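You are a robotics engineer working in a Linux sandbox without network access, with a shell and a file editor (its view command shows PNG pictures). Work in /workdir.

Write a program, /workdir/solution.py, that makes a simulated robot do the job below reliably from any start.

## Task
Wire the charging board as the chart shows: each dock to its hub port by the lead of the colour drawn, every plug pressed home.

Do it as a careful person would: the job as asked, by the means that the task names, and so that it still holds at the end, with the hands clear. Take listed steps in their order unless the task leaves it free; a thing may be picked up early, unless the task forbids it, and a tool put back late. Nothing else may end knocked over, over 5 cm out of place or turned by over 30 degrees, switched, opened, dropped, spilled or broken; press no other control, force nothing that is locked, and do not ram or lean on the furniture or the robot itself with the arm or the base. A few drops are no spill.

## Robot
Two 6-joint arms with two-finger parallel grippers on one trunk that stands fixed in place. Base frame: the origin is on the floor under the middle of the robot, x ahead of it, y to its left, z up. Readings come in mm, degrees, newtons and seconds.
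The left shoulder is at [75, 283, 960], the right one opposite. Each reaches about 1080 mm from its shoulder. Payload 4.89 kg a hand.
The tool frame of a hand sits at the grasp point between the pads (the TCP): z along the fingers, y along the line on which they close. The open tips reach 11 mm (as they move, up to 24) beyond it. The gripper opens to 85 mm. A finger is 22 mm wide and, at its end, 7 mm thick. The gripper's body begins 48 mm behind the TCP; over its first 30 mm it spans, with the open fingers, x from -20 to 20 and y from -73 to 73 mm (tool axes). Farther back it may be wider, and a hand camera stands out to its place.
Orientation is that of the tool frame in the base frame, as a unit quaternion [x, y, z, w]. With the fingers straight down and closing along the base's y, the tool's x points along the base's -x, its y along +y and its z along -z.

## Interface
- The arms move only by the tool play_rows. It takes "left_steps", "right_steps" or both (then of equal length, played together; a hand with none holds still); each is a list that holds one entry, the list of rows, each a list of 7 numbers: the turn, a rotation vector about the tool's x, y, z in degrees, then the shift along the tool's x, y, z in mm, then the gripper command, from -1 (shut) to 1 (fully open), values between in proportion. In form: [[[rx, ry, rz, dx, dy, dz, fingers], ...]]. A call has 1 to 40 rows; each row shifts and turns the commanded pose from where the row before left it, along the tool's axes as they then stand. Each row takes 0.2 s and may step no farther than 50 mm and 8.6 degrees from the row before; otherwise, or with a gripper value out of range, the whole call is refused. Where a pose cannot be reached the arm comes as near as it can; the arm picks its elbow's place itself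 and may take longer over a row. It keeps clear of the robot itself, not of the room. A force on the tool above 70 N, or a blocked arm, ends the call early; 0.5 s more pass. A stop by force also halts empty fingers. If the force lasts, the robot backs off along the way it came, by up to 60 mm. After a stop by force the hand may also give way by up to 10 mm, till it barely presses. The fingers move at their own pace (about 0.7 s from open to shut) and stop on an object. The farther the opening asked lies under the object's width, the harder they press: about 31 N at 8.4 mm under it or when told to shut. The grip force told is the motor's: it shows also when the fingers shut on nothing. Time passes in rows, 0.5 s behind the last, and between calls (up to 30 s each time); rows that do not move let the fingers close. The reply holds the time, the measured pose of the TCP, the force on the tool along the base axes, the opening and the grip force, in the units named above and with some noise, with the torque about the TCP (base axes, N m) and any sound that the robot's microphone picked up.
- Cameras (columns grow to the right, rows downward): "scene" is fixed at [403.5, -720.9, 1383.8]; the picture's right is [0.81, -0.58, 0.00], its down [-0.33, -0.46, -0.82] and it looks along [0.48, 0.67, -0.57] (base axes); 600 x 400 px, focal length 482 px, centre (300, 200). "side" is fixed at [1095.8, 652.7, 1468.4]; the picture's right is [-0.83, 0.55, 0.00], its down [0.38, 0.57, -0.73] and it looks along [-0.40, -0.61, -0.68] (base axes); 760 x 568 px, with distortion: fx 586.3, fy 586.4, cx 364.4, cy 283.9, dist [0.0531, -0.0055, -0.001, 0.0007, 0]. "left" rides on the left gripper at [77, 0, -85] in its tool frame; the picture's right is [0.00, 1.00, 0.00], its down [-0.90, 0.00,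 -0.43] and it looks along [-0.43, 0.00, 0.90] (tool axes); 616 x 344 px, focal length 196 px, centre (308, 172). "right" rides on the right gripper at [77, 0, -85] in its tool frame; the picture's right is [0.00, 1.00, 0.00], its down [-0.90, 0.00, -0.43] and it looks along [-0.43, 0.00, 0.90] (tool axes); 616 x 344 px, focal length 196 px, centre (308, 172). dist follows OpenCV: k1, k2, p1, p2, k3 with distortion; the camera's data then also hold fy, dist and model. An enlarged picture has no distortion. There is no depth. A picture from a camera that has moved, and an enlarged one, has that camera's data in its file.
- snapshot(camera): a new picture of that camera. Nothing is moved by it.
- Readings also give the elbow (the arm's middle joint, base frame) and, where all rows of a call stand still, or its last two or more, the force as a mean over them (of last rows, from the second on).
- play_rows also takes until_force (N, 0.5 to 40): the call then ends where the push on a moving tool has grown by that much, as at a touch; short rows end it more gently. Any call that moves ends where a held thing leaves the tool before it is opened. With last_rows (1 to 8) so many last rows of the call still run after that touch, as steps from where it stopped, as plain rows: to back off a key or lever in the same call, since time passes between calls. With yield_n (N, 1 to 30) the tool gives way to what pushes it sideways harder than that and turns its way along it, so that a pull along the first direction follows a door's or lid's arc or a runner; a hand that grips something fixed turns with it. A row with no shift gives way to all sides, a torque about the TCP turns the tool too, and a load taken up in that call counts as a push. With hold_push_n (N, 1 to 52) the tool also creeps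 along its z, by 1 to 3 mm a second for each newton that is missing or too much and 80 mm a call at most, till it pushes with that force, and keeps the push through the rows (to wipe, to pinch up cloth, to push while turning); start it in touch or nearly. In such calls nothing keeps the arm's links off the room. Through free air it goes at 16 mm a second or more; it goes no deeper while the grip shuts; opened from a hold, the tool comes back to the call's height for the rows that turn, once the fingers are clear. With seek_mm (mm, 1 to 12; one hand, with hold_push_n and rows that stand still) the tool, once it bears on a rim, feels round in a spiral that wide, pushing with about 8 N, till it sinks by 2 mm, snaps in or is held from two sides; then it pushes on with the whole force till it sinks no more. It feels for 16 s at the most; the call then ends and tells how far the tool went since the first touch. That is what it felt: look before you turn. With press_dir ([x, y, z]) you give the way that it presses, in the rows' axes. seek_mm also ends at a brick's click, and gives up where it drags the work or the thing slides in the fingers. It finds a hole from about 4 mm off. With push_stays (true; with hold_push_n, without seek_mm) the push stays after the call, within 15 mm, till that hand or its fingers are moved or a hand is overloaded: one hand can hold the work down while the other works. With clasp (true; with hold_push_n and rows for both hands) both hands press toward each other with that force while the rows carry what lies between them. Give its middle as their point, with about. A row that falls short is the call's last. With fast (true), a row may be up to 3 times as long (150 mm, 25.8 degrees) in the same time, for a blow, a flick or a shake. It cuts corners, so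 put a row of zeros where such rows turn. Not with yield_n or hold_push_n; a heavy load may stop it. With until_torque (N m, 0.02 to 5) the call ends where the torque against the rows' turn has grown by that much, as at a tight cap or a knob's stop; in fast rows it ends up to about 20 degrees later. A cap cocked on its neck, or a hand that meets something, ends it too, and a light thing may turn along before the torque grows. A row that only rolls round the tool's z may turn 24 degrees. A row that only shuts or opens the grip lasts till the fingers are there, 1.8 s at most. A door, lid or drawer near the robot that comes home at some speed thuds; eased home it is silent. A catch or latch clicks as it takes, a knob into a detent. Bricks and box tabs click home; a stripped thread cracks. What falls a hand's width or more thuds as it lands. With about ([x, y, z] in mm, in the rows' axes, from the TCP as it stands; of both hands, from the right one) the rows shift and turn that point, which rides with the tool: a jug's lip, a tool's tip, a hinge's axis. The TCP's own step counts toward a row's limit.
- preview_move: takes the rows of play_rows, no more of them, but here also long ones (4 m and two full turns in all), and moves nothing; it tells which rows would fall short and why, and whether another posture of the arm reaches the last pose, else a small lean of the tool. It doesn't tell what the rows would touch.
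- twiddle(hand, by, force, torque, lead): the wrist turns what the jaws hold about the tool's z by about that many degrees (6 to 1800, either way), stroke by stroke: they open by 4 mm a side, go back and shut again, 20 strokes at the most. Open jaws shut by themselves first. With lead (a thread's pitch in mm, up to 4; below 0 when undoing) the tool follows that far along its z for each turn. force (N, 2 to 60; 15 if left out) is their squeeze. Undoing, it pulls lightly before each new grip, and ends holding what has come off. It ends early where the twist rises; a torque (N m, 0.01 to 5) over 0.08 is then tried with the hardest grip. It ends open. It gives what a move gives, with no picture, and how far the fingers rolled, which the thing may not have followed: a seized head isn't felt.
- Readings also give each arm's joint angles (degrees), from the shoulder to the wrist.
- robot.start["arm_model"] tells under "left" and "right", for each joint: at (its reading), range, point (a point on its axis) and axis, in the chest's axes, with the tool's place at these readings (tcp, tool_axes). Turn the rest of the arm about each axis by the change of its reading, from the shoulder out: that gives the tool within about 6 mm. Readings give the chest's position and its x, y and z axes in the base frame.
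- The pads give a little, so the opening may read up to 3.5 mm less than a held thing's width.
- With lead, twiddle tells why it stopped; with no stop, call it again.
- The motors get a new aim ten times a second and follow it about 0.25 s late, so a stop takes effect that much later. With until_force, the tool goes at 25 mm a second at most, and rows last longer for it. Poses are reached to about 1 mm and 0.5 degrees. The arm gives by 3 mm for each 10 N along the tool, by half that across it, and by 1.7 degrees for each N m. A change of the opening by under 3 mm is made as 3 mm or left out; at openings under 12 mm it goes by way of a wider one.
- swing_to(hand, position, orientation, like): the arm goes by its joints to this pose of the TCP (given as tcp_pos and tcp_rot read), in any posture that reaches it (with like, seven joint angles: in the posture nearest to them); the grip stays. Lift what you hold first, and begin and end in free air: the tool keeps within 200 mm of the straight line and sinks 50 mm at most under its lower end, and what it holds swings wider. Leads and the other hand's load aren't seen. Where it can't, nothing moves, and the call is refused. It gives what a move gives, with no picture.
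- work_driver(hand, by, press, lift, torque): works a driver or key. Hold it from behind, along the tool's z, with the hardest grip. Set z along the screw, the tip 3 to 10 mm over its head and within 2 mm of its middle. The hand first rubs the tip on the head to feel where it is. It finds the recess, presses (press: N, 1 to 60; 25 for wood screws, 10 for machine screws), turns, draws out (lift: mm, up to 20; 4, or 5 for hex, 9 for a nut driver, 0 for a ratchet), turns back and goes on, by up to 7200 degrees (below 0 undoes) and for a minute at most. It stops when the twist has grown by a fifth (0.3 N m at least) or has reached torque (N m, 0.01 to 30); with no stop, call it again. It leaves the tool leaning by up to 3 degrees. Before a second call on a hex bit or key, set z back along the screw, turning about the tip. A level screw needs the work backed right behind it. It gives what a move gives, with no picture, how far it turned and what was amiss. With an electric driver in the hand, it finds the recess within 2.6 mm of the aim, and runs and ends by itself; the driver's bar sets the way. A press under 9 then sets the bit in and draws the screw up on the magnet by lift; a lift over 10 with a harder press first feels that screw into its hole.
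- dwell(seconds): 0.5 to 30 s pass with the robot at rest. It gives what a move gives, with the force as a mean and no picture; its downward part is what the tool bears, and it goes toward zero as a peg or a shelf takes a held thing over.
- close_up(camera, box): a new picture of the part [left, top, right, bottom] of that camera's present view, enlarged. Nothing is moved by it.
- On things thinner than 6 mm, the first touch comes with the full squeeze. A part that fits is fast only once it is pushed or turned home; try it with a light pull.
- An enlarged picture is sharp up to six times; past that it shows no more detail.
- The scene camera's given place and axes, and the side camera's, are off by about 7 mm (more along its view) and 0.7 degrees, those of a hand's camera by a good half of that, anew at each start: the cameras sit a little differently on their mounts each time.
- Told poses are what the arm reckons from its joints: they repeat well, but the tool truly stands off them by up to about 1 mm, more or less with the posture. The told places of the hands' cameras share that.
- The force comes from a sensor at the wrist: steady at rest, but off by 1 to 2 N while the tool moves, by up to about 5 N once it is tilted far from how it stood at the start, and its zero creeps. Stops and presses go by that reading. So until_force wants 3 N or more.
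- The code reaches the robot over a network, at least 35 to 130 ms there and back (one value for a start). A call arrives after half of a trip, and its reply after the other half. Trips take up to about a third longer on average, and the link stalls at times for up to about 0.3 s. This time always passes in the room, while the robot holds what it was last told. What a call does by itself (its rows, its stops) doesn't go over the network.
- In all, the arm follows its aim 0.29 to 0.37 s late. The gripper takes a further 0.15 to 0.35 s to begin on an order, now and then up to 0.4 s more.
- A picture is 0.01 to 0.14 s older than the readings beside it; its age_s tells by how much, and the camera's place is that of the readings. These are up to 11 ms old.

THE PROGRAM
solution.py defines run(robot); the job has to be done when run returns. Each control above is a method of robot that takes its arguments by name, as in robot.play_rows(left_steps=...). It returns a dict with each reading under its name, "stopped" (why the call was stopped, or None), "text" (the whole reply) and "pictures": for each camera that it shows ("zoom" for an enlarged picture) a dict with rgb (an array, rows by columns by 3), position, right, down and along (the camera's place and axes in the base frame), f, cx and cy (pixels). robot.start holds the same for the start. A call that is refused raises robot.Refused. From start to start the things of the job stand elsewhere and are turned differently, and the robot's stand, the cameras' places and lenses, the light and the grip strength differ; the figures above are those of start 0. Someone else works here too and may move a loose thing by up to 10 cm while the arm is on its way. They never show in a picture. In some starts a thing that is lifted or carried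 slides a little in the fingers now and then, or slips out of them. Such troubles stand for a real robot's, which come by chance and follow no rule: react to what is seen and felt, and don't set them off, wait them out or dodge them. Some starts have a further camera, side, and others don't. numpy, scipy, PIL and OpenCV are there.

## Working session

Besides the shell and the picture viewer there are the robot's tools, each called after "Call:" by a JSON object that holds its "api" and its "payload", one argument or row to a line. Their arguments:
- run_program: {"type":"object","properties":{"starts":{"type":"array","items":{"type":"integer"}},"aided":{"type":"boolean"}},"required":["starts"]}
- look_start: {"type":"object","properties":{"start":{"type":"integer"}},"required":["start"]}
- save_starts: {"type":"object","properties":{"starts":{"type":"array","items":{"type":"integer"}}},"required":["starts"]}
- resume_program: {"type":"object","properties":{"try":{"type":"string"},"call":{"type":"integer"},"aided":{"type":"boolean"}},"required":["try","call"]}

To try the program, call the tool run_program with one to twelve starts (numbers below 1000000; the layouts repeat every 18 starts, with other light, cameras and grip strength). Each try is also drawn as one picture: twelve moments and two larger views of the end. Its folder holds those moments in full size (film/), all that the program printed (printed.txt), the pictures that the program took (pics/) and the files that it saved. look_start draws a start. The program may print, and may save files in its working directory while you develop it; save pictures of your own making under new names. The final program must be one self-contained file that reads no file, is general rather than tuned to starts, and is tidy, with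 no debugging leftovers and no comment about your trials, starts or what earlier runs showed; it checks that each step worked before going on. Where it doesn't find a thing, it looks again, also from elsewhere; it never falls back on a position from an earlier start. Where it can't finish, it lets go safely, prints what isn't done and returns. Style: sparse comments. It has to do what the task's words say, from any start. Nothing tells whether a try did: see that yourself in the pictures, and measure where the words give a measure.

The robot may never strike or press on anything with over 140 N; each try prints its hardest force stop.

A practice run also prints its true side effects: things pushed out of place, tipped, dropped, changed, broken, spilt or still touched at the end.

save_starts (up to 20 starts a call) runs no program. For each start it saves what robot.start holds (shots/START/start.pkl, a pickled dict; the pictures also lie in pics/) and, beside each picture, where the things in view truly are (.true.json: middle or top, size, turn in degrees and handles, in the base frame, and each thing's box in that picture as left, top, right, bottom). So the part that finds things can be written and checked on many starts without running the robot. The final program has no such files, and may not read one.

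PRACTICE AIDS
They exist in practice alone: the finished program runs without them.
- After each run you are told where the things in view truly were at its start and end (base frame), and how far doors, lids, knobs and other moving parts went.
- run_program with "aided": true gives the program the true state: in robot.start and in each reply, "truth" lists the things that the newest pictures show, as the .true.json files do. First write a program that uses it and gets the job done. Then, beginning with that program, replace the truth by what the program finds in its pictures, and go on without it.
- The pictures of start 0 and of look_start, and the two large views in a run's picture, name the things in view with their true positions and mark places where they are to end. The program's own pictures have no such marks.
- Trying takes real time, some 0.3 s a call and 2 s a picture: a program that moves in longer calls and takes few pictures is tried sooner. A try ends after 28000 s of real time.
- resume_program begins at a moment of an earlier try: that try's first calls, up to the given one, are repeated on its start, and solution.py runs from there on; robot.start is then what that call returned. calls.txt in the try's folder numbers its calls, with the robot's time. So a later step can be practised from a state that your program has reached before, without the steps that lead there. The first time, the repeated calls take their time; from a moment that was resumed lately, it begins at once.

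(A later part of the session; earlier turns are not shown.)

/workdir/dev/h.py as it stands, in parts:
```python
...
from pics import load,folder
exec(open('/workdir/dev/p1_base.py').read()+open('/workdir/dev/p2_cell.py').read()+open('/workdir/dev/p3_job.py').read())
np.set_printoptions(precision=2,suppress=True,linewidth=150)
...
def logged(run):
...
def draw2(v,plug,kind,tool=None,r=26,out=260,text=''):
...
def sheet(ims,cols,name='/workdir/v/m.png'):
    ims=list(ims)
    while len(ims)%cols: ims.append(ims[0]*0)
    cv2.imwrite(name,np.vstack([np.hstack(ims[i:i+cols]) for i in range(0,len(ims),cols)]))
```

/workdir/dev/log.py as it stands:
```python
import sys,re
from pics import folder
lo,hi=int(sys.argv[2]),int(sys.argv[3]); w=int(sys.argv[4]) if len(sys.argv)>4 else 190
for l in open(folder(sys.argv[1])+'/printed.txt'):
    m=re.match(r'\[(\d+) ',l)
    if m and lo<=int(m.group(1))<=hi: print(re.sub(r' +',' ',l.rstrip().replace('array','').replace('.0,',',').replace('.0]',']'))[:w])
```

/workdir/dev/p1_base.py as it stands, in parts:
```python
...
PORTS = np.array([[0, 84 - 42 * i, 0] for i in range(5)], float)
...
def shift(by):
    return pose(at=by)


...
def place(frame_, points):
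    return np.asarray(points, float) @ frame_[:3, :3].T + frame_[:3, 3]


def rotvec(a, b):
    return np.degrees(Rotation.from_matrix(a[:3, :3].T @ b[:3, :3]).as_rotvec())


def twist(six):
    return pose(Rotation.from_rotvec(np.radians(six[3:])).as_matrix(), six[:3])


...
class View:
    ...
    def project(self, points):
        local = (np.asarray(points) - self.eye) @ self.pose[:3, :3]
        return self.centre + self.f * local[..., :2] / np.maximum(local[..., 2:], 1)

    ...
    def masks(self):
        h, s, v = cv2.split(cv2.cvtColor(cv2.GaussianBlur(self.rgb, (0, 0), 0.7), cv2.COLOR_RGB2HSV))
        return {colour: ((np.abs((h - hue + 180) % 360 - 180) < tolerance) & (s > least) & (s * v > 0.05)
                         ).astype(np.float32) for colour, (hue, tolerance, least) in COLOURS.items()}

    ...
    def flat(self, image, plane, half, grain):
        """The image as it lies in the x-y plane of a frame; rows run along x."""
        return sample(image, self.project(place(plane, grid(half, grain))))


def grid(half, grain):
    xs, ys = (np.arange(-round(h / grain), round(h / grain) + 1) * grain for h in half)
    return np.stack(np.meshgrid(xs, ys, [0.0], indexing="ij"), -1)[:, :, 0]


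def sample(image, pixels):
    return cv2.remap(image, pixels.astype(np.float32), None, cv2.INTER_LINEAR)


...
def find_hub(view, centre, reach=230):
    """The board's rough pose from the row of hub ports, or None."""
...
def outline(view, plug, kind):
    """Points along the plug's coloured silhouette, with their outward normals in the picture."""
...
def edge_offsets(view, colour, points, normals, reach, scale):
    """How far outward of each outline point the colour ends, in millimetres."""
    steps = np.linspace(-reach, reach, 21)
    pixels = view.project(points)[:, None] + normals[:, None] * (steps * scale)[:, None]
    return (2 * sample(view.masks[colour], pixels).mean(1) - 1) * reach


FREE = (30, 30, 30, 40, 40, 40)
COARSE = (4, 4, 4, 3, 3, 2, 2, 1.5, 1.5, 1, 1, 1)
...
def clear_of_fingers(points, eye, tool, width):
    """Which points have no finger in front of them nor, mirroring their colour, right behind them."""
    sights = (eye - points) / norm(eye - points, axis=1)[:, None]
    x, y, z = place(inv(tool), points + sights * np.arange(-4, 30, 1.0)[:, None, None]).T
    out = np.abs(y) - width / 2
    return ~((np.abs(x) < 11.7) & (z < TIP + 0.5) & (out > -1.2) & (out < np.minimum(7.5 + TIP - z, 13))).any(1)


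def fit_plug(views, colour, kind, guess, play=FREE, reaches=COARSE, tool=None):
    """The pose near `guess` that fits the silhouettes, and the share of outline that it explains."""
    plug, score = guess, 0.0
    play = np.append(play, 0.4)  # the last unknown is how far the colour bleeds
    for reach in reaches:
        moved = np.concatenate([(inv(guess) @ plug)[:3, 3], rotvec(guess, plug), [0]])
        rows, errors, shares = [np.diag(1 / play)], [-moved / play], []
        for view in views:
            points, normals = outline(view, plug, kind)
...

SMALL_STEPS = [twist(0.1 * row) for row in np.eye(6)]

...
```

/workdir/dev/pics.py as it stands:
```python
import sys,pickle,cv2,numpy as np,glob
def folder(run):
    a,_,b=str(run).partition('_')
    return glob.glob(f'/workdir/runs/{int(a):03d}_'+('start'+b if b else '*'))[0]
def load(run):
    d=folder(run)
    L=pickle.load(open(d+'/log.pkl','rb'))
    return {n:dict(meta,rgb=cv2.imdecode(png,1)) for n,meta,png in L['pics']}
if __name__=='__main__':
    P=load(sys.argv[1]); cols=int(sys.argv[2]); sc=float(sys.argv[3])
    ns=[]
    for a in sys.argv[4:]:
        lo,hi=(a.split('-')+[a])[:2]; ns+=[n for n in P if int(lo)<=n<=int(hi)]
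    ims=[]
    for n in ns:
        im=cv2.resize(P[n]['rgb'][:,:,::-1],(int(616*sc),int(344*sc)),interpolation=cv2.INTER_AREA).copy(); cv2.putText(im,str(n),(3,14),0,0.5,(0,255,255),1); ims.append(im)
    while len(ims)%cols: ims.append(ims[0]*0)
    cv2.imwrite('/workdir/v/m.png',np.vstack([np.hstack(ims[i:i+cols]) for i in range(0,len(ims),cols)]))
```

View /workdir/v/m.png

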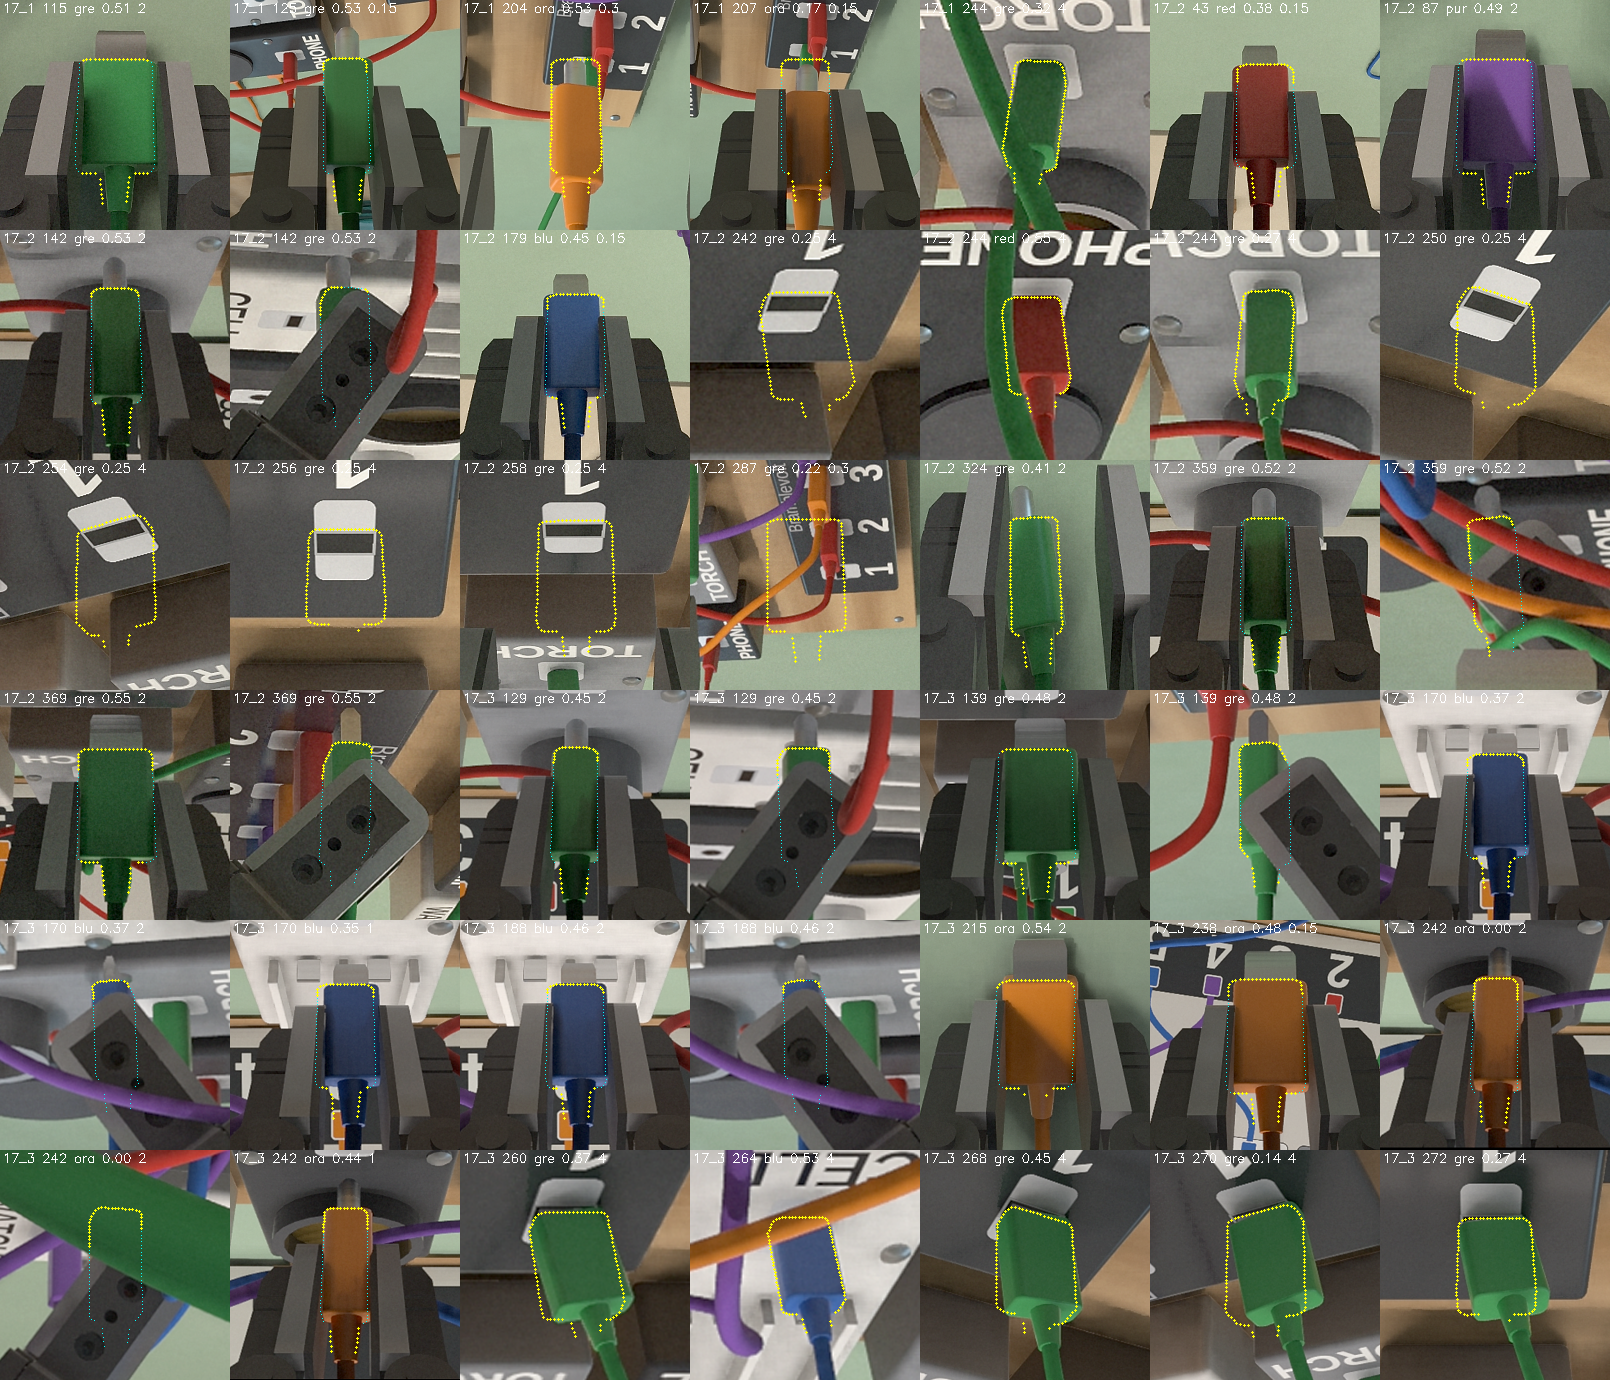

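```bash
cd /workdir && python - <<'E'
import re
s=open('dev/p1_base.py').read()
old=s[s.index('def fit_plug('):s.index('SMALL_STEPS =')]
new='''def fit_plug(views, colour, kind, guess, play=FREE, reaches=COARSE, tool=None, pivot=0):
    """The pose near `guess` that fits the silhouettes, and the share of outline that it explains.

    `play` tells how far it may shift and turn about a point `pivot` ahead of its middle.
    """
    ahead, back = shift(pivot * X), shift(-pivot * X)
    plug, score = guess, 0.0
    play = np.append(play, 0.4)  # the last unknown is how far the colour bleeds
    for reach in reaches:
        moved = np.concatenate([(inv(guess @ ahead) @ plug @ ahead)[:3, 3], rotvec(guess, plug), [0]])
        rows, errors, shares = [np.diag(1 / play)], [-moved / play], []
        for view in views:
            points, normals = outline(view, plug, kind)
            scale = view.scale(plug[:3, 3])
            if len(points):
                inside = (view.project(points) - normals * scale)[None]
                keep = (sample(view.clutter, inside) - sample(view.masks[colour], inside))[0] < 0.5
                if tool is not None:
                    keep &= clear_of_fingers(points, view.eye, tool, kind.width)
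                points, normals = points[keep], normals[keep]
            if len(points) < 8:
                return guess, 0.0
            local = place(inv(plug @ ahead), points)
            offsets = edge_offsets(view, colour, points, normals, reach, scale)
            start = view.project(points)
            slopes = [((view.project(place(plug @ ahead @ step, local)) - start) * normals).sum(1) / (0.1 * scale)
                      for step in SMALL_STEPS]
            weights = (0.8 / reach) ** POWER / np.hypot(1, 3 * offsets / reach) * (np.abs(offsets) < 0.97 * reach)
            rows.append(np.column_stack([*slopes, np.ones(len(points))]) * weights[:, None])
            errors.append(offsets * weights)
            misfit = np.abs(offsets - np.clip(np.median(offsets), -0.3, 0.3))
            shares.append(np.clip(1.25 - misfit / 0.5, 0, 1).sum() / max(len(points), 80 if tool is None else 15))
        step = np.linalg.lstsq(np.vstack(rows), np.concatenate(errors), rcond=None)[0]
        plug = plug @ ahead @ twist(step[:6]) @ back
        score = np.mean(shares) if tool is None else min(shares)
    return plug, score


POWER = 1


def coverage(view, colour, kind, plug):
    """The share of the plug's body that shows its colour, not counting what other leads hide."""
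    pixels = view.project(place(plug, grid((kind.length / 2 - 1, kind.width / 2 - 1.5), 1)))
    own = sample(view.masks[colour], pixels)
    hidden = sample(view.clutter, pixels) - own
    return own.mean() / max(1 - hidden.mean(), 0.5)


'''
open('dev/p1_base.py','w').write(s.replace(old,new))
E
cat > dev/t21.py <<'E'
exec(open('/workdir/dev/h.py').read())
import collections
res=collections.defaultdict(list)
for run in ['15','17_1','17_2','17_3','17_4']:
    for f in logged(run):
        row=[]
        for POWER in (1,0.5,0):
            p,s=fit_plug(f['views'],f['colour'],f['kind'],f['guess'],f['play'],f['reaches'],f['tool'])
            row.append((p,s))
        c=coverage(f['views'][0],f['colour'],f['kind'],row[0][0])
        d=[norm(place(r[0],[20,0,0])-place(row[0][0],[20,0,0])) for r in row[1:]]
        res[f['play'],len(f['views'])].append([r[1] for r in row]+d+[c])
        if max(d)>1.0 or c<0.75: print(run,f['n'],f['colour'],f['play'],len(f['views']),np.array([r[1] for r in row]),np.array(d),'cov %.2f'%c)
for k,v in res.items():
    v=np.array(v); print(k,len(v),v.mean(0),'min',v.min(0))
E
python dev/t21.py
```

```text
15 98 purple (2, 0.7, 3, 0.5, 8, 1) 2 [0.92 0.92 0.92] [0.01 0.01] cov 0.67
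15 98 purple (1, 0.3, 1.5, 0.5, 5, 0.7) 1 [0.81 0.81 0.83] [0.   0.01] cov 0.68
15 125 green (0.15, 0.3, 3, 0.5, 4, 0.7) 1 [0.96 0.96 0.96] [0. 0.] cov 0.70
15 180 blue (2, 0.7, 3, 0.5, 8, 1) 2 [0.76 0.76 0.  ] [0.   1.45] cov 0.86
15 211 orange (2, 0.7, 3, 0.5, 8, 1) 2 [0.37 0.   0.  ] [0.51 0.51] cov 0.70
15 211 orange (1, 0.3, 1.5, 0.5, 5, 0.7) 1 [0.61 0.64 0.67] [0.   0.01] cov 0.71
15 233 blue (4, 0.7, 0.2, 3, 2, 2) 1 [0.24 0.23 0.23] [0.2  0.55] cov 0.29
15 237 blue (4, 0.7, 0.2, 3, 2, 2) 1 [0.21 0.23 0.23] [2.75 7.12] cov 0.51
15 239 blue (4, 0.7, 0.2, 3, 2, 2) 1 [0.22 0.22 0.22] [0. 0.] cov 0.00
15 241 blue (4, 0.7, 0.2, 3, 2, 2) 1 [0.25 0.25 0.25] [0. 0.] cov 0.00
15 243 blue (4, 0.7, 0.2, 3, 2, 2) 1 [0.2 0.2 0.2] [0. 0.] cov 0.00
15 299 blue (4, 0.7, 0.2, 3, 2, 2) 1 [0.25 0.25 0.25] [0. 0.] cov 0.00
15 303 blue (4, 0.7, 0.2, 3, 2, 2) 1 [0.25 0.25 0.25] [0. 0.] cov 0.00
15 305 blue (4, 0.7, 0.2, 3, 2, 2) 1 [0.23 0.23 0.23] [0. 0.] cov 0.00
15 307 blue (4, 0.7, 0.2, 3, 2, 2) 1 [0.25 0.25 0.25] [0. 0.] cov 0.00
15 309 blue (4, 0.7, 0.2, 3, 2, 2) 1 [0.2  0.21 0.2 ] [0.07 0.24] cov 0.26
15 323 blue (0.3, 4, 4, 6, 3, 4) 1 [0.25 0.25 0.25] [0. 0.] cov 0.00
15 377 blue (4, 0.7, 0.2, 3, 2, 2) 1 [0.25 0.25 0.25] [0. 0.] cov 0.00
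15 381 blue (4, 0.7, 0.2, 3, 2, 2) 1 [0.25 0.25 0.25] [0. 0.] cov 0.00
15 383 blue (4, 0.7, 0.2, 3, 2, 2) 1 [0.24 0.24 0.26] [0.01 0.53] cov 0.05
15 385 blue (4, 0.7, 0.2, 3, 2, 2) 1 [0.25 0.25 0.25] [0. 0.] cov 0.00
15 387 blue (4, 0.7, 0.2, 3, 2, 2) 1 [0.2 0.2 0.2] [0. 0.] cov 0.00
15 408 blue (2, 0.7, 3, 0.5, 8, 1) 2 [0.28 0.42 0.42] [2.24 2.27] cov 0.73
15 408 blue (1, 0.3, 1.5, 0.5, 5, 0.7) 1 [0.77 0.8  0.81] [0.01 0.  ] cov 0.74
17_1 88 purple (2, 0.7, 3, 0.5, 8, 1) 2 [0.65 0.65 0.65] [0.   0.01] cov 0.07
17_1 204 orange (0.3, 4, 4, 6, 3, 4) 1 [0.53 0.72 0.9 ] [12.25 12.38] cov 0.87
17_2 101 purple (2, 0.7, 3, 0.5, 8, 1) 2 [0.71 0.73 0.75] [0.03 0.04] cov 0.60
17_2 242 green (4, 0.7, 0.2, 3, 2, 2) 1 [0.25 0.25 0.25] [0. 0.] cov 0.00
17_2 250 green (4, 0.7, 0.2, 3, 2, 2) 1 [0.25 0.25 0.25] [0. 0.] cov 0.00
17_2 254 green (4, 0.7, 0.2, 3, 2, 2) 1 [0.25 0.25 0.25] [0. 0.] cov 0.00
17_2 256 green (4, 0.7, 0.2, 3, 2, 2) 1 [0.25 0.25 0.25] [0. 0.] cov 0.00
17_2 258 green (4, 0.7, 0.2, 3, 2, 2) 1 [0.25 0.25 0.25] [0. 0.] cov 0.00
17_2 263 green (1, 0.3, 1.5, 0.5, 5, 0.7) 1 [0.97 0.97 0.97] [0. 0.] cov 0.62
17_2 266 green (4, 0.7, 0.2, 3, 2, 2) 1 [0.85 0.85 0.85] [0.01 0.01] cov 0.65
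17_2 273 green (1, 0.3, 1.5, 0.5, 5, 0.7) 1 [0.75 0.76 0.76] [0. 0.] cov 0.52
17_2 287 green (0.3, 4, 4, 6, 3, 4) 1 [0.22 0.22 0.22] [0. 0.] cov 0.00
17_2 324 green (2, 2, 0.3, 1, 1, 5) 1 [0.41 0.54 0.6 ] [0.75 1.76] cov 0.99
17_2 359 green (2, 0.7, 3, 0.5, 8, 1) 2 [0.52 0.51 0.44] [0.09 1.02] cov 0.14
17_3 88 purple (2, 0.7, 3, 0.5, 8, 1) 2 [0.87 0.   0.  ] [2.11 2.11] cov 0.94
17_3 170 blue (2, 0.7, 3, 0.5, 8, 1) 2 [0.37 0.6  0.64] [0.82 1.08] cov 0.90
17_3 279 green (1, 0.3, 1.5, 0.5, 5, 0.7) 1 [0.49 0.5  0.5 ] [0. 0.] cov 0.48
17_3 281 green (4, 0.3, 1.5, 0.5, 5, 0.7) 1 [0.39 0.39 0.39] [0. 0.] cov 0.58
17_3 296 green (0.15, 0.3, 3, 0.5, 4, 0.7) 1 [0.47 0.46 0.53] [0.09 2.18] cov 0.98
17_3 319 green (2, 0.3, 0.15, 0.5, 2, 0.7) 1 [0.21 0.21 0.21] [0.   1.94] cov 0.94
((2, 2, 0.3, 1, 1, 5), 1) 29 [0.88 0.88 0.88 0.03 0.06 1.  ] min [0.41 0.54 0.6  0.   0.   0.99]
((2, 0.3, 0.15, 0.5, 2, 0.7), 1) 27 [0.68 0.68 0.69 0.   0.08 0.98] min [0.21 0.21 0.21 0.   0.   0.92]
((0.3, 4, 4, 6, 3, 4), 1) 38 [0.89 0.89 0.9  0.34 0.38 0.94] min [0.22 0.22 0.22 0.   0.   0.  ]
((0.15, 0.3, 3, 0.5, 4, 0.7), 1) 36 [0.7  0.71 0.72 0.01 0.08 0.96] min [0.17 0.17 0.17 0.   0.   0.7 ]
((2, 0.7, 3, 0.5, 8, 1), 2) 60 [0.67 0.65 0.66 0.14 0.21 0.91] min [0.   0.   0.   0.   0.   0.07]
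((1, 0.3, 1.5, 0.5, 5, 0.7), 1) 18 [0.67 0.68 0.69 0.01 0.02 0.83] min [0.35 0.35 0.35 0.   0.   0.48]
((4, 0.7, 0.2, 3, 2, 2), 1) 136 [0.69 0.69 0.7  0.05 0.1  0.85] min [0.14 0.2  0.2  0.   0.   0.  ]
((4, 0.3, 1.5, 0.5, 5, 0.7), 1) 5 [0.65 0.65 0.65 0.   0.   0.85] min [0.39 0.39 0.39 0.   0.   0.58]
```

```bash
cd /workdir && cat > dev/t22.py <<'E'
exec(open('/workdir/dev/h.py').read())
want={'15':[98,125,211],'17_1':[88,204],'17_2':[101,263,273,324,359],'17_3':[88,279,296,319]}
ims=[];ms=[]
for run,ns in want.items():
    for f in logged(run):
        if f['n'] in ns:
            ns.remove(f['n'])
            v=f['views'][0]
            ims.append(draw2(v,f['out'][0],f['kind'],f['tool'],out=230,text=f"{run} {f['n']} {f['colour'][:3]} {f['out'][1]:.2f} {f['play'][0]}"))
            px=v.project(place(f['out'][0],grid((8,3),1)))
            h,s,val=cv2.split(cv2.cvtColor(cv2.GaussianBlur(v.rgb,(0,0),0.7),cv2.COLOR_RGB2HSV))
            print(run,f['n'],f['colour'],[np.percentile(sample(c,px),[10,50,90]) for c in (h,s,val,s*val)])
            m=v.masks[f['colour']]; v.rgb=np.dstack([m,m,m])
            ms.append(draw2(v,f['out'][0],f['kind'],f['tool'],out=230))
sheet(ims[:7]+ms[:7]+ims[7:]+ms[7:],7)
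E
python dev/t22.py
```

```text
15 98 purple [array([269.  , 271.99, 276.53]), array([0.39, 0.45, 0.51]), array([0.1 , 0.11, 0.14]), array([0.04, 0.05, 0.06])]
15 125 green [array([106.74, 112.56, 115.29]), array([0.55, 0.57, 0.58]), array([0.21, 0.28, 0.33]), array([0.12, 0.16, 0.18])]
15 211 orange [array([ 21.34, 218.03, 221.68]), array([0.57, 0.7 , 0.8 ]), array([0.24, 0.26, 0.3 ]), array([0.15, 0.18, 0.24])]
17_1 88 purple [array([299.01, 312.09, 321.84]), array([0.38, 0.42, 0.47]), array([0.1 , 0.11, 0.17]), array([0.04, 0.05, 0.07])]
17_1 204 orange [array([24.35, 24.67, 25.38]), array([0.85, 0.86, 0.87]), array([0.53, 0.54, 0.66]), array([0.45, 0.46, 0.58])]
17_2 101 purple [array([287.21, 291.41, 299.73]), array([0.38, 0.43, 0.46]), array([0.13, 0.17, 0.2 ]), array([0.05, 0.07, 0.09])]
17_2 263 green [array([104.4 , 110.3 , 118.34]), array([0.54, 0.58, 0.61]), array([0.1 , 0.14, 0.18]), array([0.06, 0.08, 0.1 ])]
17_2 273 green [array([102.78, 108.32, 116.76]), array([0.53, 0.57, 0.62]), array([0.1 , 0.14, 0.17]), array([0.06, 0.08, 0.09])]
17_2 324 green [array([127.45, 129.94, 136.84]), array([0.58, 0.63, 0.66]), array([0.23, 0.24, 0.29]), array([0.15, 0.15, 0.17])]
17_2 359 green [array([ 89.77,  96.13, 103.72]), array([0.58, 0.63, 0.73]), array([0.07, 0.1 , 0.14]), array([0.05, 0.07, 0.08])]
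17_3 88 purple [array([279.48, 282.04, 284.76]), array([0.4 , 0.43, 0.45]), array([0.17, 0.2 , 0.25]), array([0.07, 0.09, 0.11])]
17_3 279 green [array([ 94.5 , 107.75, 124.29]), array([0.53, 0.56, 0.74]), array([0.09, 0.12, 0.17]), array([0.05, 0.07, 0.09])]
17_3 296 green [array([116.68, 118.75, 121.17]), array([0.56, 0.58, 0.61]), array([0.15, 0.17, 0.21]), array([0.09, 0.1 , 0.12])]
17_3 319 green [array([129.44, 131.55, 132.43]), array([0.65, 0.66, 0.74]), array([0.18, 0.39, 0.44]), array([0.14, 0.26, 0.29])]
```

View /workdir/v/m.png

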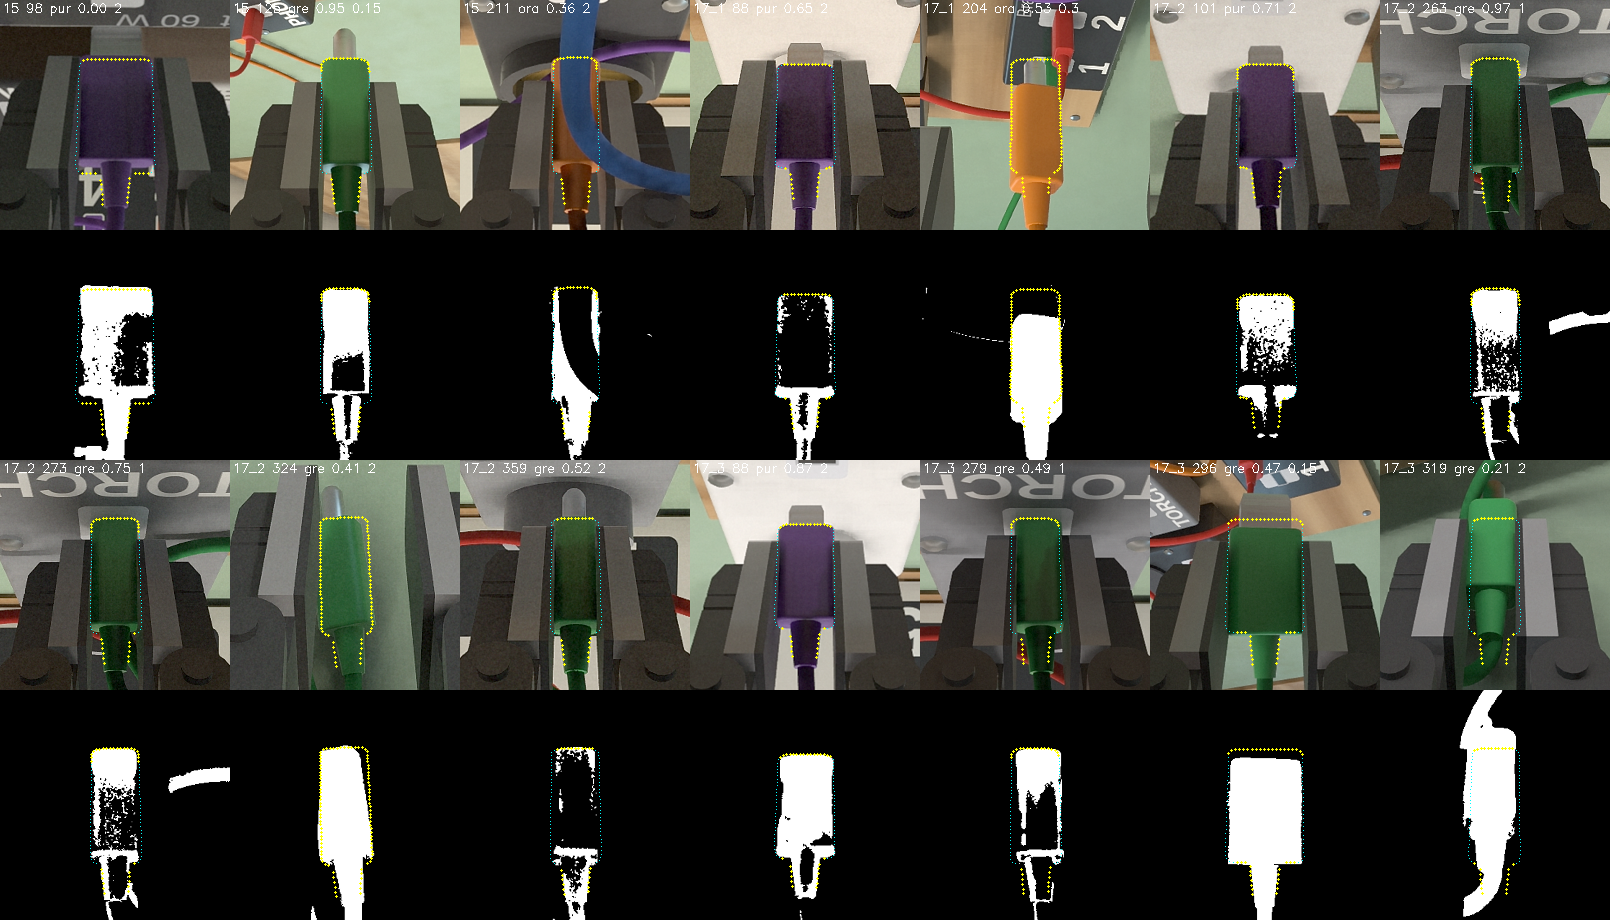

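```bash
cd /workdir && ls shots | tr '\n' ' '; cat > dev/t23.py <<'E'
exec(open('/workdir/dev/h.py').read())
import collections
import matplotlib; matplotlib.use('Agg'); import matplotlib.pyplot as plt
fg=collections.defaultdict(list); bg=[]
for run in ['15','17_1','17_2','17_3','17_4']:
    for f in logged(run):
        if f['out'][1]<0.5: continue
        v=f['views'][0]; k=f['kind']; p=f['out'][0]
        hsv=cv2.cvtColor(cv2.GaussianBlur(v.rgb,(0,0),0.7),cv2.COLOR_RGB2HSV)
        px=v.project(place(p,grid((k.length/2-2,k.width/2-2),1.5)))
        fg[f['colour']].append(sample(hsv,px).reshape(-1,3))
        far=cv2.dilate((v.clutter>0).astype(np.uint8),np.ones((25,25),np.uint8))==0
        a=hsv[far]; bg.append(a[np.random.choice(len(a),400)])
bg=np.vstack(bg)
fig,ax=plt.subplots(2,1,figsize=(16,12))
ok=bg[:,1]*bg[:,2]>0.03
ax[0].plot(bg[ok,0],bg[ok,1],'k.',ms=1,alpha=.3)
ok=bg[:,1]>0.3
ax[1].semilogy(bg[ok,0],bg[ok,1]*bg[ok,2],'k.',ms=1,alpha=.3)
for c,a in fg.items():
    a=np.vstack(a); ax[0].plot(a[:,0],a[:,1],'.',color=c,ms=1,alpha=.5); ax[1].semilogy(a[:,0],a[:,1]*a[:,2],'.',color=c,ms=1,alpha=.5)
for a in ax: a.grid(); a.set_xticks(range(0,361,20))
ax[1].set_ylim(0.01,1)
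plt.tight_layout(); plt.savefig('/workdir/v/m.png',dpi=90)
E
python dev/t23.py
```

```text
0 1 10 11 12 13 14 15 16 17 2 3 4 5 6 7 8 9 Traceback (most recent call last):
  File "/workdir/dev/t23.py", line 3, in <module>
    import matplotlib; matplotlib.use('Agg'); import matplotlib.pyplot as plt
    ^^^^^^^^^^^^^^^^^
ModuleNotFoundError: No module named 'matplotlib'
```

```bash
cd /workdir && python - <<'E'
s=open('dev/t23.py').read()
s=s.replace("import matplotlib; matplotlib.use('Agg'); import matplotlib.pyplot as plt\n","")
s=s[:s.index('fig,ax=')]+'''
pickle.dump((dict(fg),bg),open('/workdir/dev/hsv.pkl','wb'))
im=np.full((1000,1460,3),255,np.uint8)
C=dict(red=(0,0,255),green=(0,170,0),blue=(255,60,0),orange=(0,140,255),purple=(200,0,170))
def put(a,col,fgp):
    x=(a[:,0]*4).astype(int)+10
    ok=a[:,1]*a[:,2]>(0 if fgp else 0.03)
    im[(490-a[ok,1]*480).astype(int),x[ok]]=col
    ok=a[:,1]>(0 if fgp else 0.3)
    im[np.clip(510-np.log10(a[ok,1]*a[ok,2]+1e-4)*240,510,999).astype(int),x[ok]]=col
for h in range(0,361,20): cv2.line(im,(10+4*h,0),(10+4*h,999),(220,220,220)); cv2.putText(im,str(h),(10+4*h,505),0,.4,0)
for s in range(11): cv2.line(im,(0,490-48*s),(1459,490-48*s),(220,220,220)); cv2.putText(im,str(s/10),(700,490-48*s),0,.4,0)
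for s in (.3,.1,.05,.03,.02): y=int(510-np.log10(s)*240); cv2.line(im,(0,y),(1459,y),(220,220,220)); cv2.putText(im,str(s),(700,y),0,.4,0)
put(bg,(90,90,90),False)
for c,a in fg.items(): put(np.vstack(a),C[c],True)
cv2.imwrite('/workdir/v/m.png',im)
'''
open('dev/t23.py','w').write(s)
E
python dev/t23.py; python - <<'E'
import cv2,glob,numpy as np
ims=[cv2.resize(cv2.imread(glob.glob(f'/workdir/shots/{i}/pics/*right.png')[0]),(400,224)) for i in range(18)]
ims+= [ims[0]*0]*2
cv2.imwrite('/workdir/v/n.png',np.vstack([np.hstack(ims[i:i+4]) for i in range(0,20,4)]))
E
```

```text
(no output)
```

View /workdir/v/m.png

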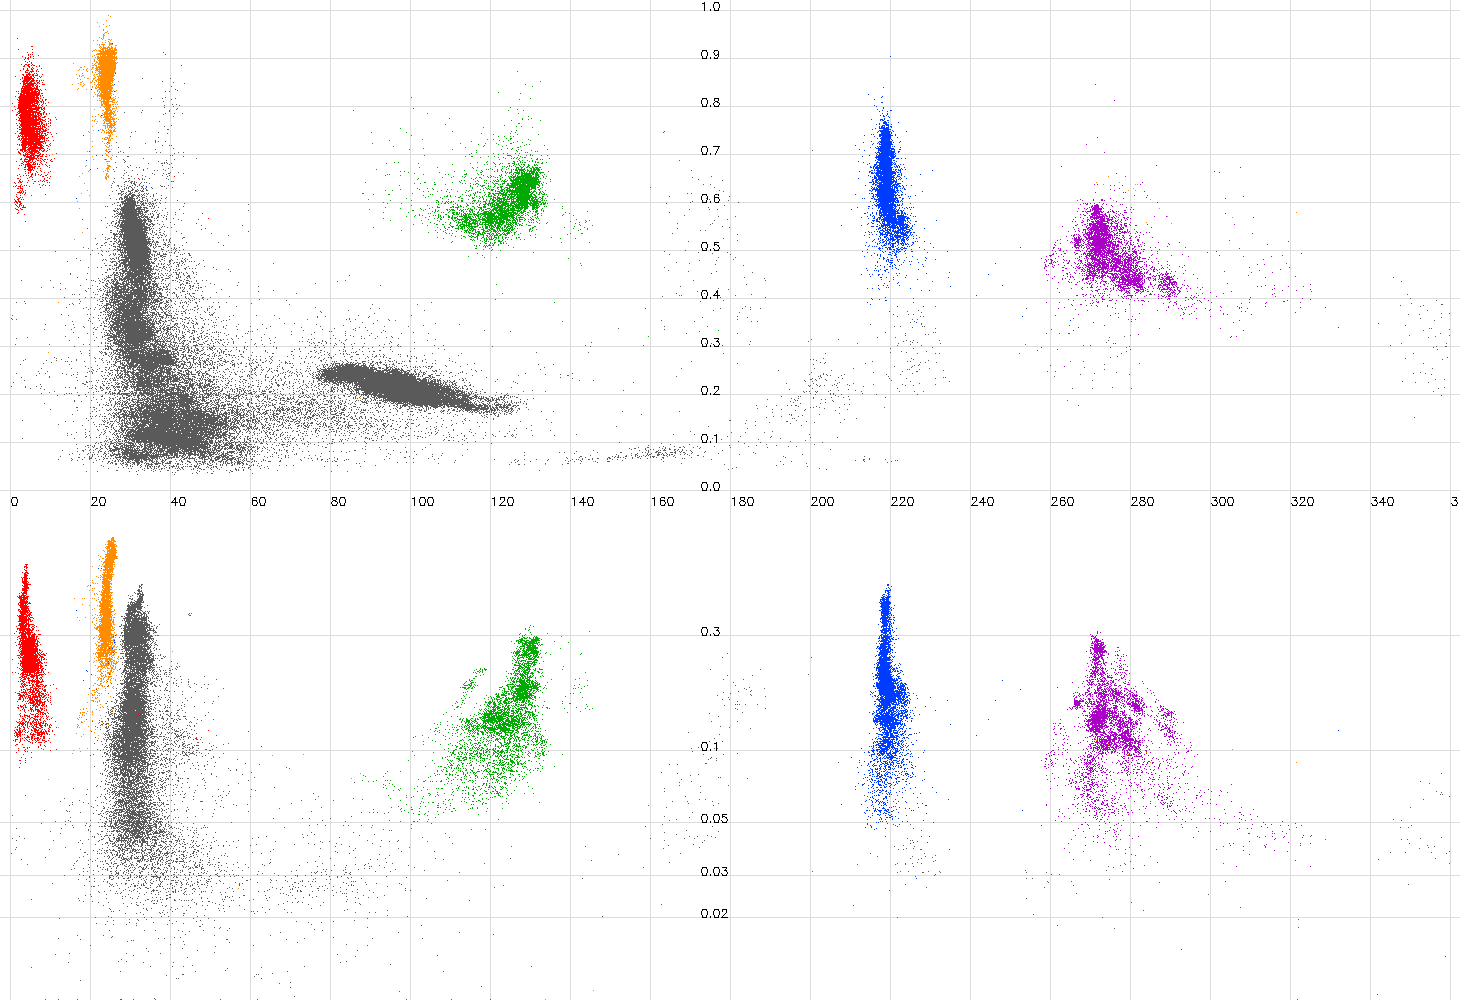

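View /workdir/v/n.png

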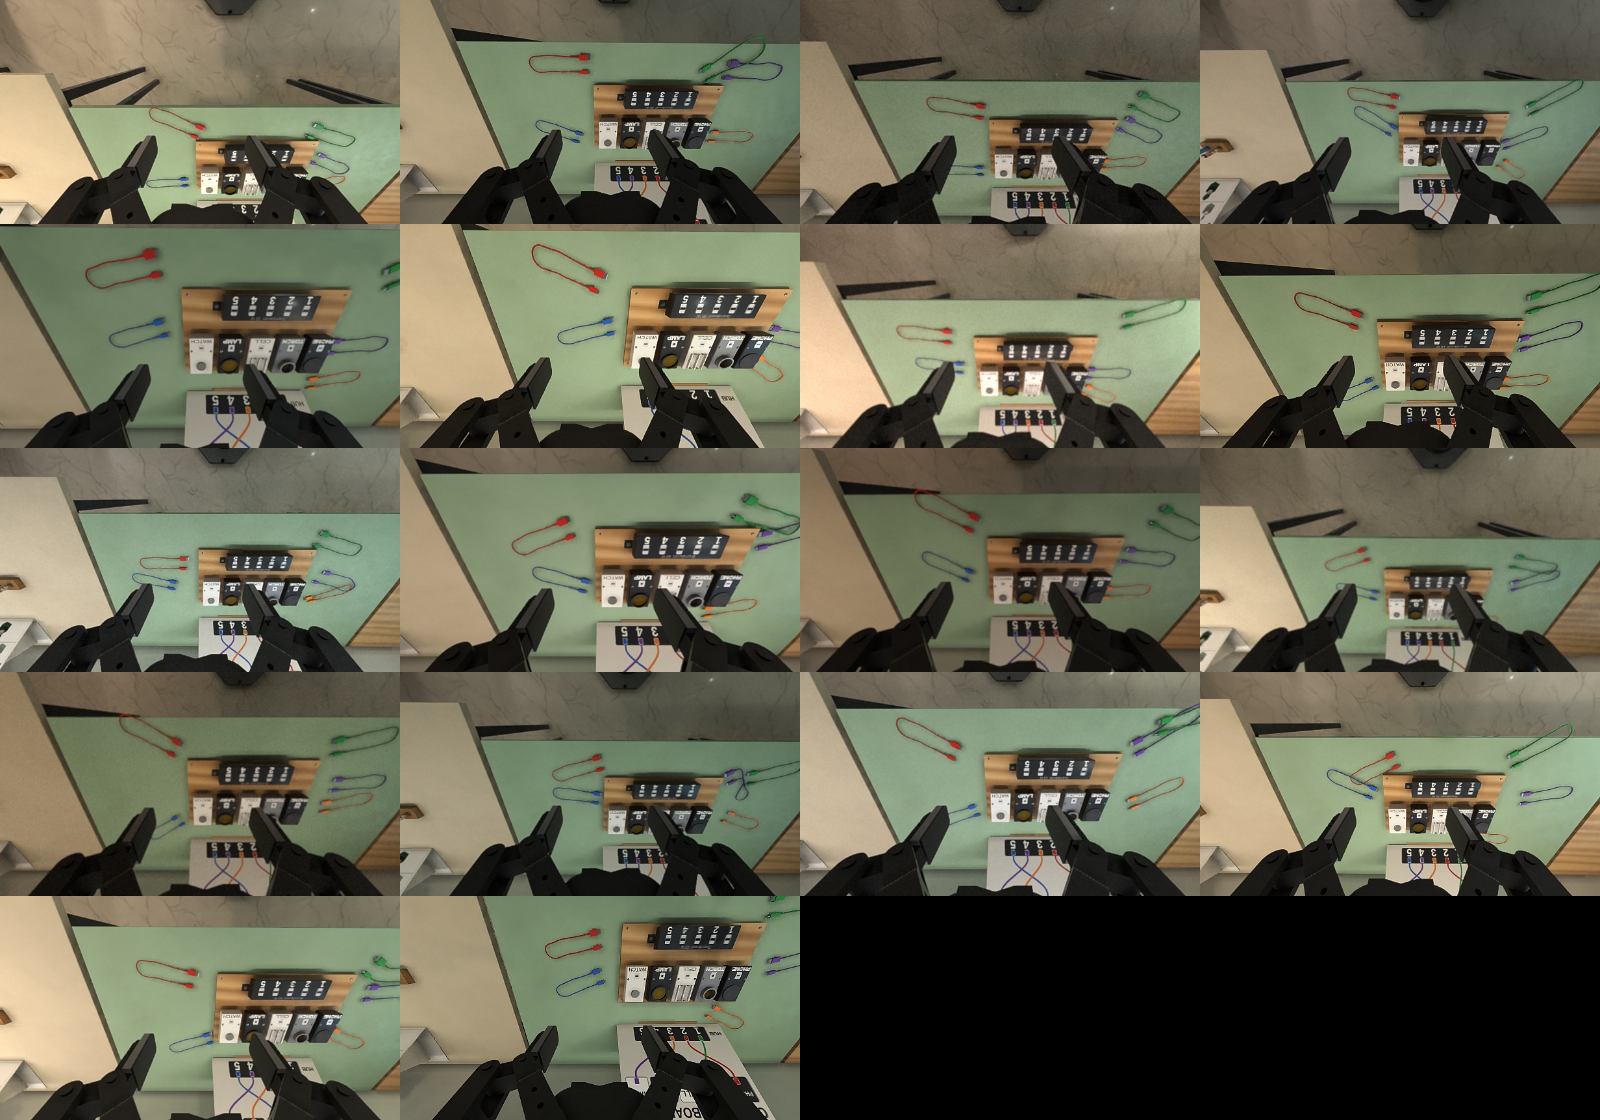

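```bash
cd /workdir && cat > dev/t24.py <<'E'
exec(open('/workdir/dev/h.py').read())
for i in range(18):
    st=pickle.load(open(f'/workdir/shots/{i}/start.pkl','rb'))
    for cam in ('right','left'):
        v=View(st['pictures'][cam]); b=find_hub(v,np.array([665,0,785.]))
        if b is None: print(i,cam,'none'); continue
        wood=np.vstack([v.flat(v.rgb,b@shift([0,y,-32]),(30,25),3).reshape(-1,3) for y in (170,-170)])
        wood=wood[wood[:,0]-wood[:,2]>0.1]
        ports=np.vstack([v.flat(v.rgb,b@shift(p),(12,7),1).reshape(-1,3) for p in PORTS])
        white=np.median(ports[ports.mean(1)>np.percentile(ports.mean(1),85)],axis=0)
        hsv=cv2.cvtColor(wood[None],cv2.COLOR_RGB2HSV)[0]
        w2=cv2.cvtColor((wood/white*white.mean()*np.float32([1.03,1,0.95]))[None],cv2.COLOR_RGB2HSV)[0]
        print(i,cam,'wood',np.median(hsv,axis=0),np.percentile(hsv[:,1],95).round(2),'white',white/white[1],white[1].round(2),'balanced',np.median(w2,axis=0))
E
python dev/t24.py
```

```text
0 right none
0 left wood [33.67  0.5   0.7 ] 0.56 white [1.   1.   0.97] 0.81 balanced [32.4   0.52  0.71]
1 right wood [31.96  0.5   0.62] 0.57 white [1.   1.   0.98] 0.78 balanced [31.12  0.53  0.63]
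1 left wood [30.78  0.55  0.71] 0.6 white [1.04 1.   0.96] 0.84 balanced [31.74  0.54  0.7 ]
2 right wood [31.26  0.5   0.61] 0.58 white [1.02 1.   0.97] 0.71 balanced [31.41  0.52  0.61]
2 left wood [32.46  0.52  0.67] 0.59 white [1.02 1.   0.97] 0.82 balanced [32.18  0.54  0.68]
3 right wood [30.93  0.47  0.63] 0.55 white [1. 1. 1.] 0.77 balanced [30.97  0.51  0.65]
3 left wood [31.01  0.5   0.71] 0.56 white [1.02 1.   1.  ] 0.85 balanced [31.45  0.53  0.73]
4 right wood [32.61  0.5   0.57] 0.57 white [1.   1.   0.97] 0.67 balanced [31.49  0.53  0.58]
4 left wood [33.15  0.51  0.71] 0.56 white [1.   1.   0.97] 0.84 balanced [32.05  0.53  0.72]
5 right wood [32.44  0.52  0.78] 0.59 white [1.01 1.   0.96] 0.92 balanced [31.62  0.53  0.79]
5 left wood [37.6   0.43  0.72] 0.5 white [0.93 1.   1.03] 0.88 balanced [32.23  0.52  0.78]
6 right wood [29.2   0.52  0.86] 0.58 white [1.07 1.   0.96] 0.91 balanced [31.57  0.51  0.84]
6 left wood [29.69  0.49  0.9 ] 0.54 white [1. 1. 1.] 1.0 balanced [29.47  0.53  0.92]
7 right wood [31.63  0.54  0.67] 0.61 white [1.03 1.   0.95] 0.81 balanced [31.51  0.54  0.67]
7 left wood [33.38  0.53  0.62] 0.59 white [1.01 1.   0.96] 0.75 balanced [32.25  0.55  0.63]
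8 right wood [34.02  0.44  0.71] 0.51 white [0.97 1.   1.02] 0.89 balanced [32.03  0.5   0.75]
8 left wood [30.99  0.52  0.85] 0.57 white [1.02 1.   0.98] 0.98 balanced [30.98  0.53  0.86]
9 right wood [31.35  0.51  0.71] 0.58 white [1.02 1.   0.98] 0.82 balanced [31.62  0.53  0.71]
9 left wood [33.41  0.48  0.71] 0.54 white [0.99 1.   1.01] 0.87 balanced [32.47  0.53  0.73]
10 right wood [28.6   0.54  0.52] 0.62 white [1.06 1.   0.96] 0.56 balanced [30.22  0.53  0.51]
10 left wood [30.14  0.55  0.6 ] 0.61 white [1.04 1.   0.96] 0.64 balanced [31.22  0.55  0.59]
11 right wood [31.52  0.49  0.64] 0.56 white [1.01 1.   0.97] 0.7 balanced [30.75  0.52  0.65]
11 left wood [32.49  0.52  0.63] 0.57 white [1.01 1.   0.97] 0.78 balanced [31.99  0.53  0.64]
12 right wood [30.75  0.55  0.59] 0.62 white [1.04 1.   0.94] 0.64 balanced [31.25  0.54  0.57]
12 left wood [29.87  0.59  0.67] 0.63 white [1.08 1.   0.92] 0.72 balanced [31.88  0.55  0.64]
13 right wood [34.42  0.46  0.57] 0.54 white [0.97 1.   0.99] 0.72 balanced [31.73  0.52  0.6 ]
13 left wood [32.83  0.52  0.69] 0.57 white [1.01 1.   0.97] 0.8 balanced [32.11  0.54  0.7 ]
14 right wood [32.74  0.46  0.71] 0.53 white [0.99 1.   1.01] 0.85 balanced [31.91  0.52  0.73]
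14 left wood [34.3   0.47  0.79] 0.53 white [0.98 1.   1.  ] 0.96 balanced [32.29  0.52  0.83]
15 right wood [31.91  0.51  0.79] 0.58 white [1.02 1.   0.97] 0.94 balanced [31.7   0.52  0.79]
15 left wood [32.12  0.55  0.79] 0.61 white [1.04 1.   0.94] 0.9 balanced [32.28  0.54  0.78]
16 right wood [32.27  0.5   0.72] 0.57 white [1.01 1.   0.97] 0.83 balanced [31.63  0.52  0.73]
16 left wood [33.05  0.51  0.86] 0.57 white [1.01 1.   0.96] 0.96 balanced [32.04  0.53  0.87]
17 right wood [32.81  0.51  0.59] 0.56 white [0.99 1.   0.98] 0.72 balanced [31.06  0.55  0.61]
17 left wood [32.55  0.52  0.67] 0.58 white [1.01 1.   0.97] 0.73 balanced [31.67  0.54  0.68]
```

```bash
cd /workdir && python dev/log.py 17_1 185 222 260; python dev/log.py 17_2 190 203 200
```

```text
[186 316s] == pick_up orange
[191 326s] find_plugs [(11, ([845.83, 346.53, 744.72]), -1, ([-0.01, 0.13]), 0.86), (17, ([803.52, 347.58, 745.16]), -2, ([ 0.01, -0.05]), 0.84)] [(17, [804, 348, 744], 178, 90), (11, [846, 347, 745], 178, 90)]
[193 331s] fit 1 orange 17 moved [-0.32 -0.11 -0.01 0.01 -0. 0.22] score 0.97
[195 334s] push 4 True nudge [0.86 0.69 0. ] tool [803.2 365.3 762.9] err [-1.57 -0.07 0. ] F [1.3, -2.3, 3.5]
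[197 335s] fit 1 orange 17 moved [ 0.37 -0.15 -0. -0.01 -0.02 0.25] score 0.82
[197 335s] left open 16.6 24.2 grip [-5.08 0.15 25.19] slant 34.9 front 8.2 fit True
[197 335s] == take_hanging left orange
[202 348s] find_plugs [(11, ([691.37, -14.7 , 926.55]), 5, ([-1. , 0.03]), 0.73)] [(17, [685, -64, 1237], -180, 90), (11, [691, -10, 928], -10, 4)]
[204 349s] fit 1 orange 11 moved [-0.01 -0.45 -0.54 -0.26 -0.06 -0.19] score 0.53
[207 352s] fit 1 orange 11 moved [-0. -0. -0.02 0. -0.01 0. ] score 0.17
[207 352s] right open 11.1 23.5 grip [ 3.97 -0. 19.73] slant 35.0 front 7.5 fit False
[207 352s] == let_hang right orange
[210 358s] == take_hanging left orange
[215 367s] find_plugs [(11, ([690.78, -2.79, 928.99]), -12, ([-1. , 0.03]), 0.94)] [(17, [686, -64, 1236], -180, 90), (11, [692, -3, 928], -10, 3)]
[217 369s] fit 1 orange 11 moved [ 0.01 0.29 0.17 -0.02 -0.05 0.64] score 0.95
[220 372s] fit 1 orange 11 moved [-0.01 -0.19 -0.38 0.01 0.21 0.08] score 0.73
[220 372s] right open 10.7 23.5 grip [ 3.28 0.19 20.71] slant 34.8 front 7.1 fit True
[220 372s] == plug_in right orange
[192 330s] socket [ 0. -84. 0.] off [ 0.72 -0.03 0. ] score 0.94
[193 330s] socket [ 0. -84. 0.] off [-0.09 0.7 0. ] score 0.61
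[193 330s] fit 2 blue 17 moved [-0.5 -0.41 -0.26 -0.02 -0.25 0.21] score 0.88 [714.02 -41.89 819.4 ] tilt 1.2 [(17, [714, -43, 819], 90, 0), (13, [815, 40, 796], -91, 0)]
[193 330s] right open 16.8 32.3 grip [-6.06 0.38 24.81] slant 35.8 front 9.3 fit True
[196 334s] push 11 True nudge [ 0.29 -0.33 -0. ] tool [694.7 -43.6 817.5] err [ 0. -0.19 0. ] F [0, 1, -1.1] tip [ 0.09 -0.34 -4.32]
[197 336s] ~ heard: snap
[197 336s] push 22 True nudge 0 tool [694.8 -43.3 812.1] err [0.1 0.11 0. ] F [0.3, 0.9, 1.9] tip [ 0.83 -0.07 -9.38]
[199 339s] == pick_up orange
[200 345s] ~ heard: pop
```

```bash
cd /workdir && python dev/pics.py 17_1 3 0.85 196-207
```

```text
(no output)
```

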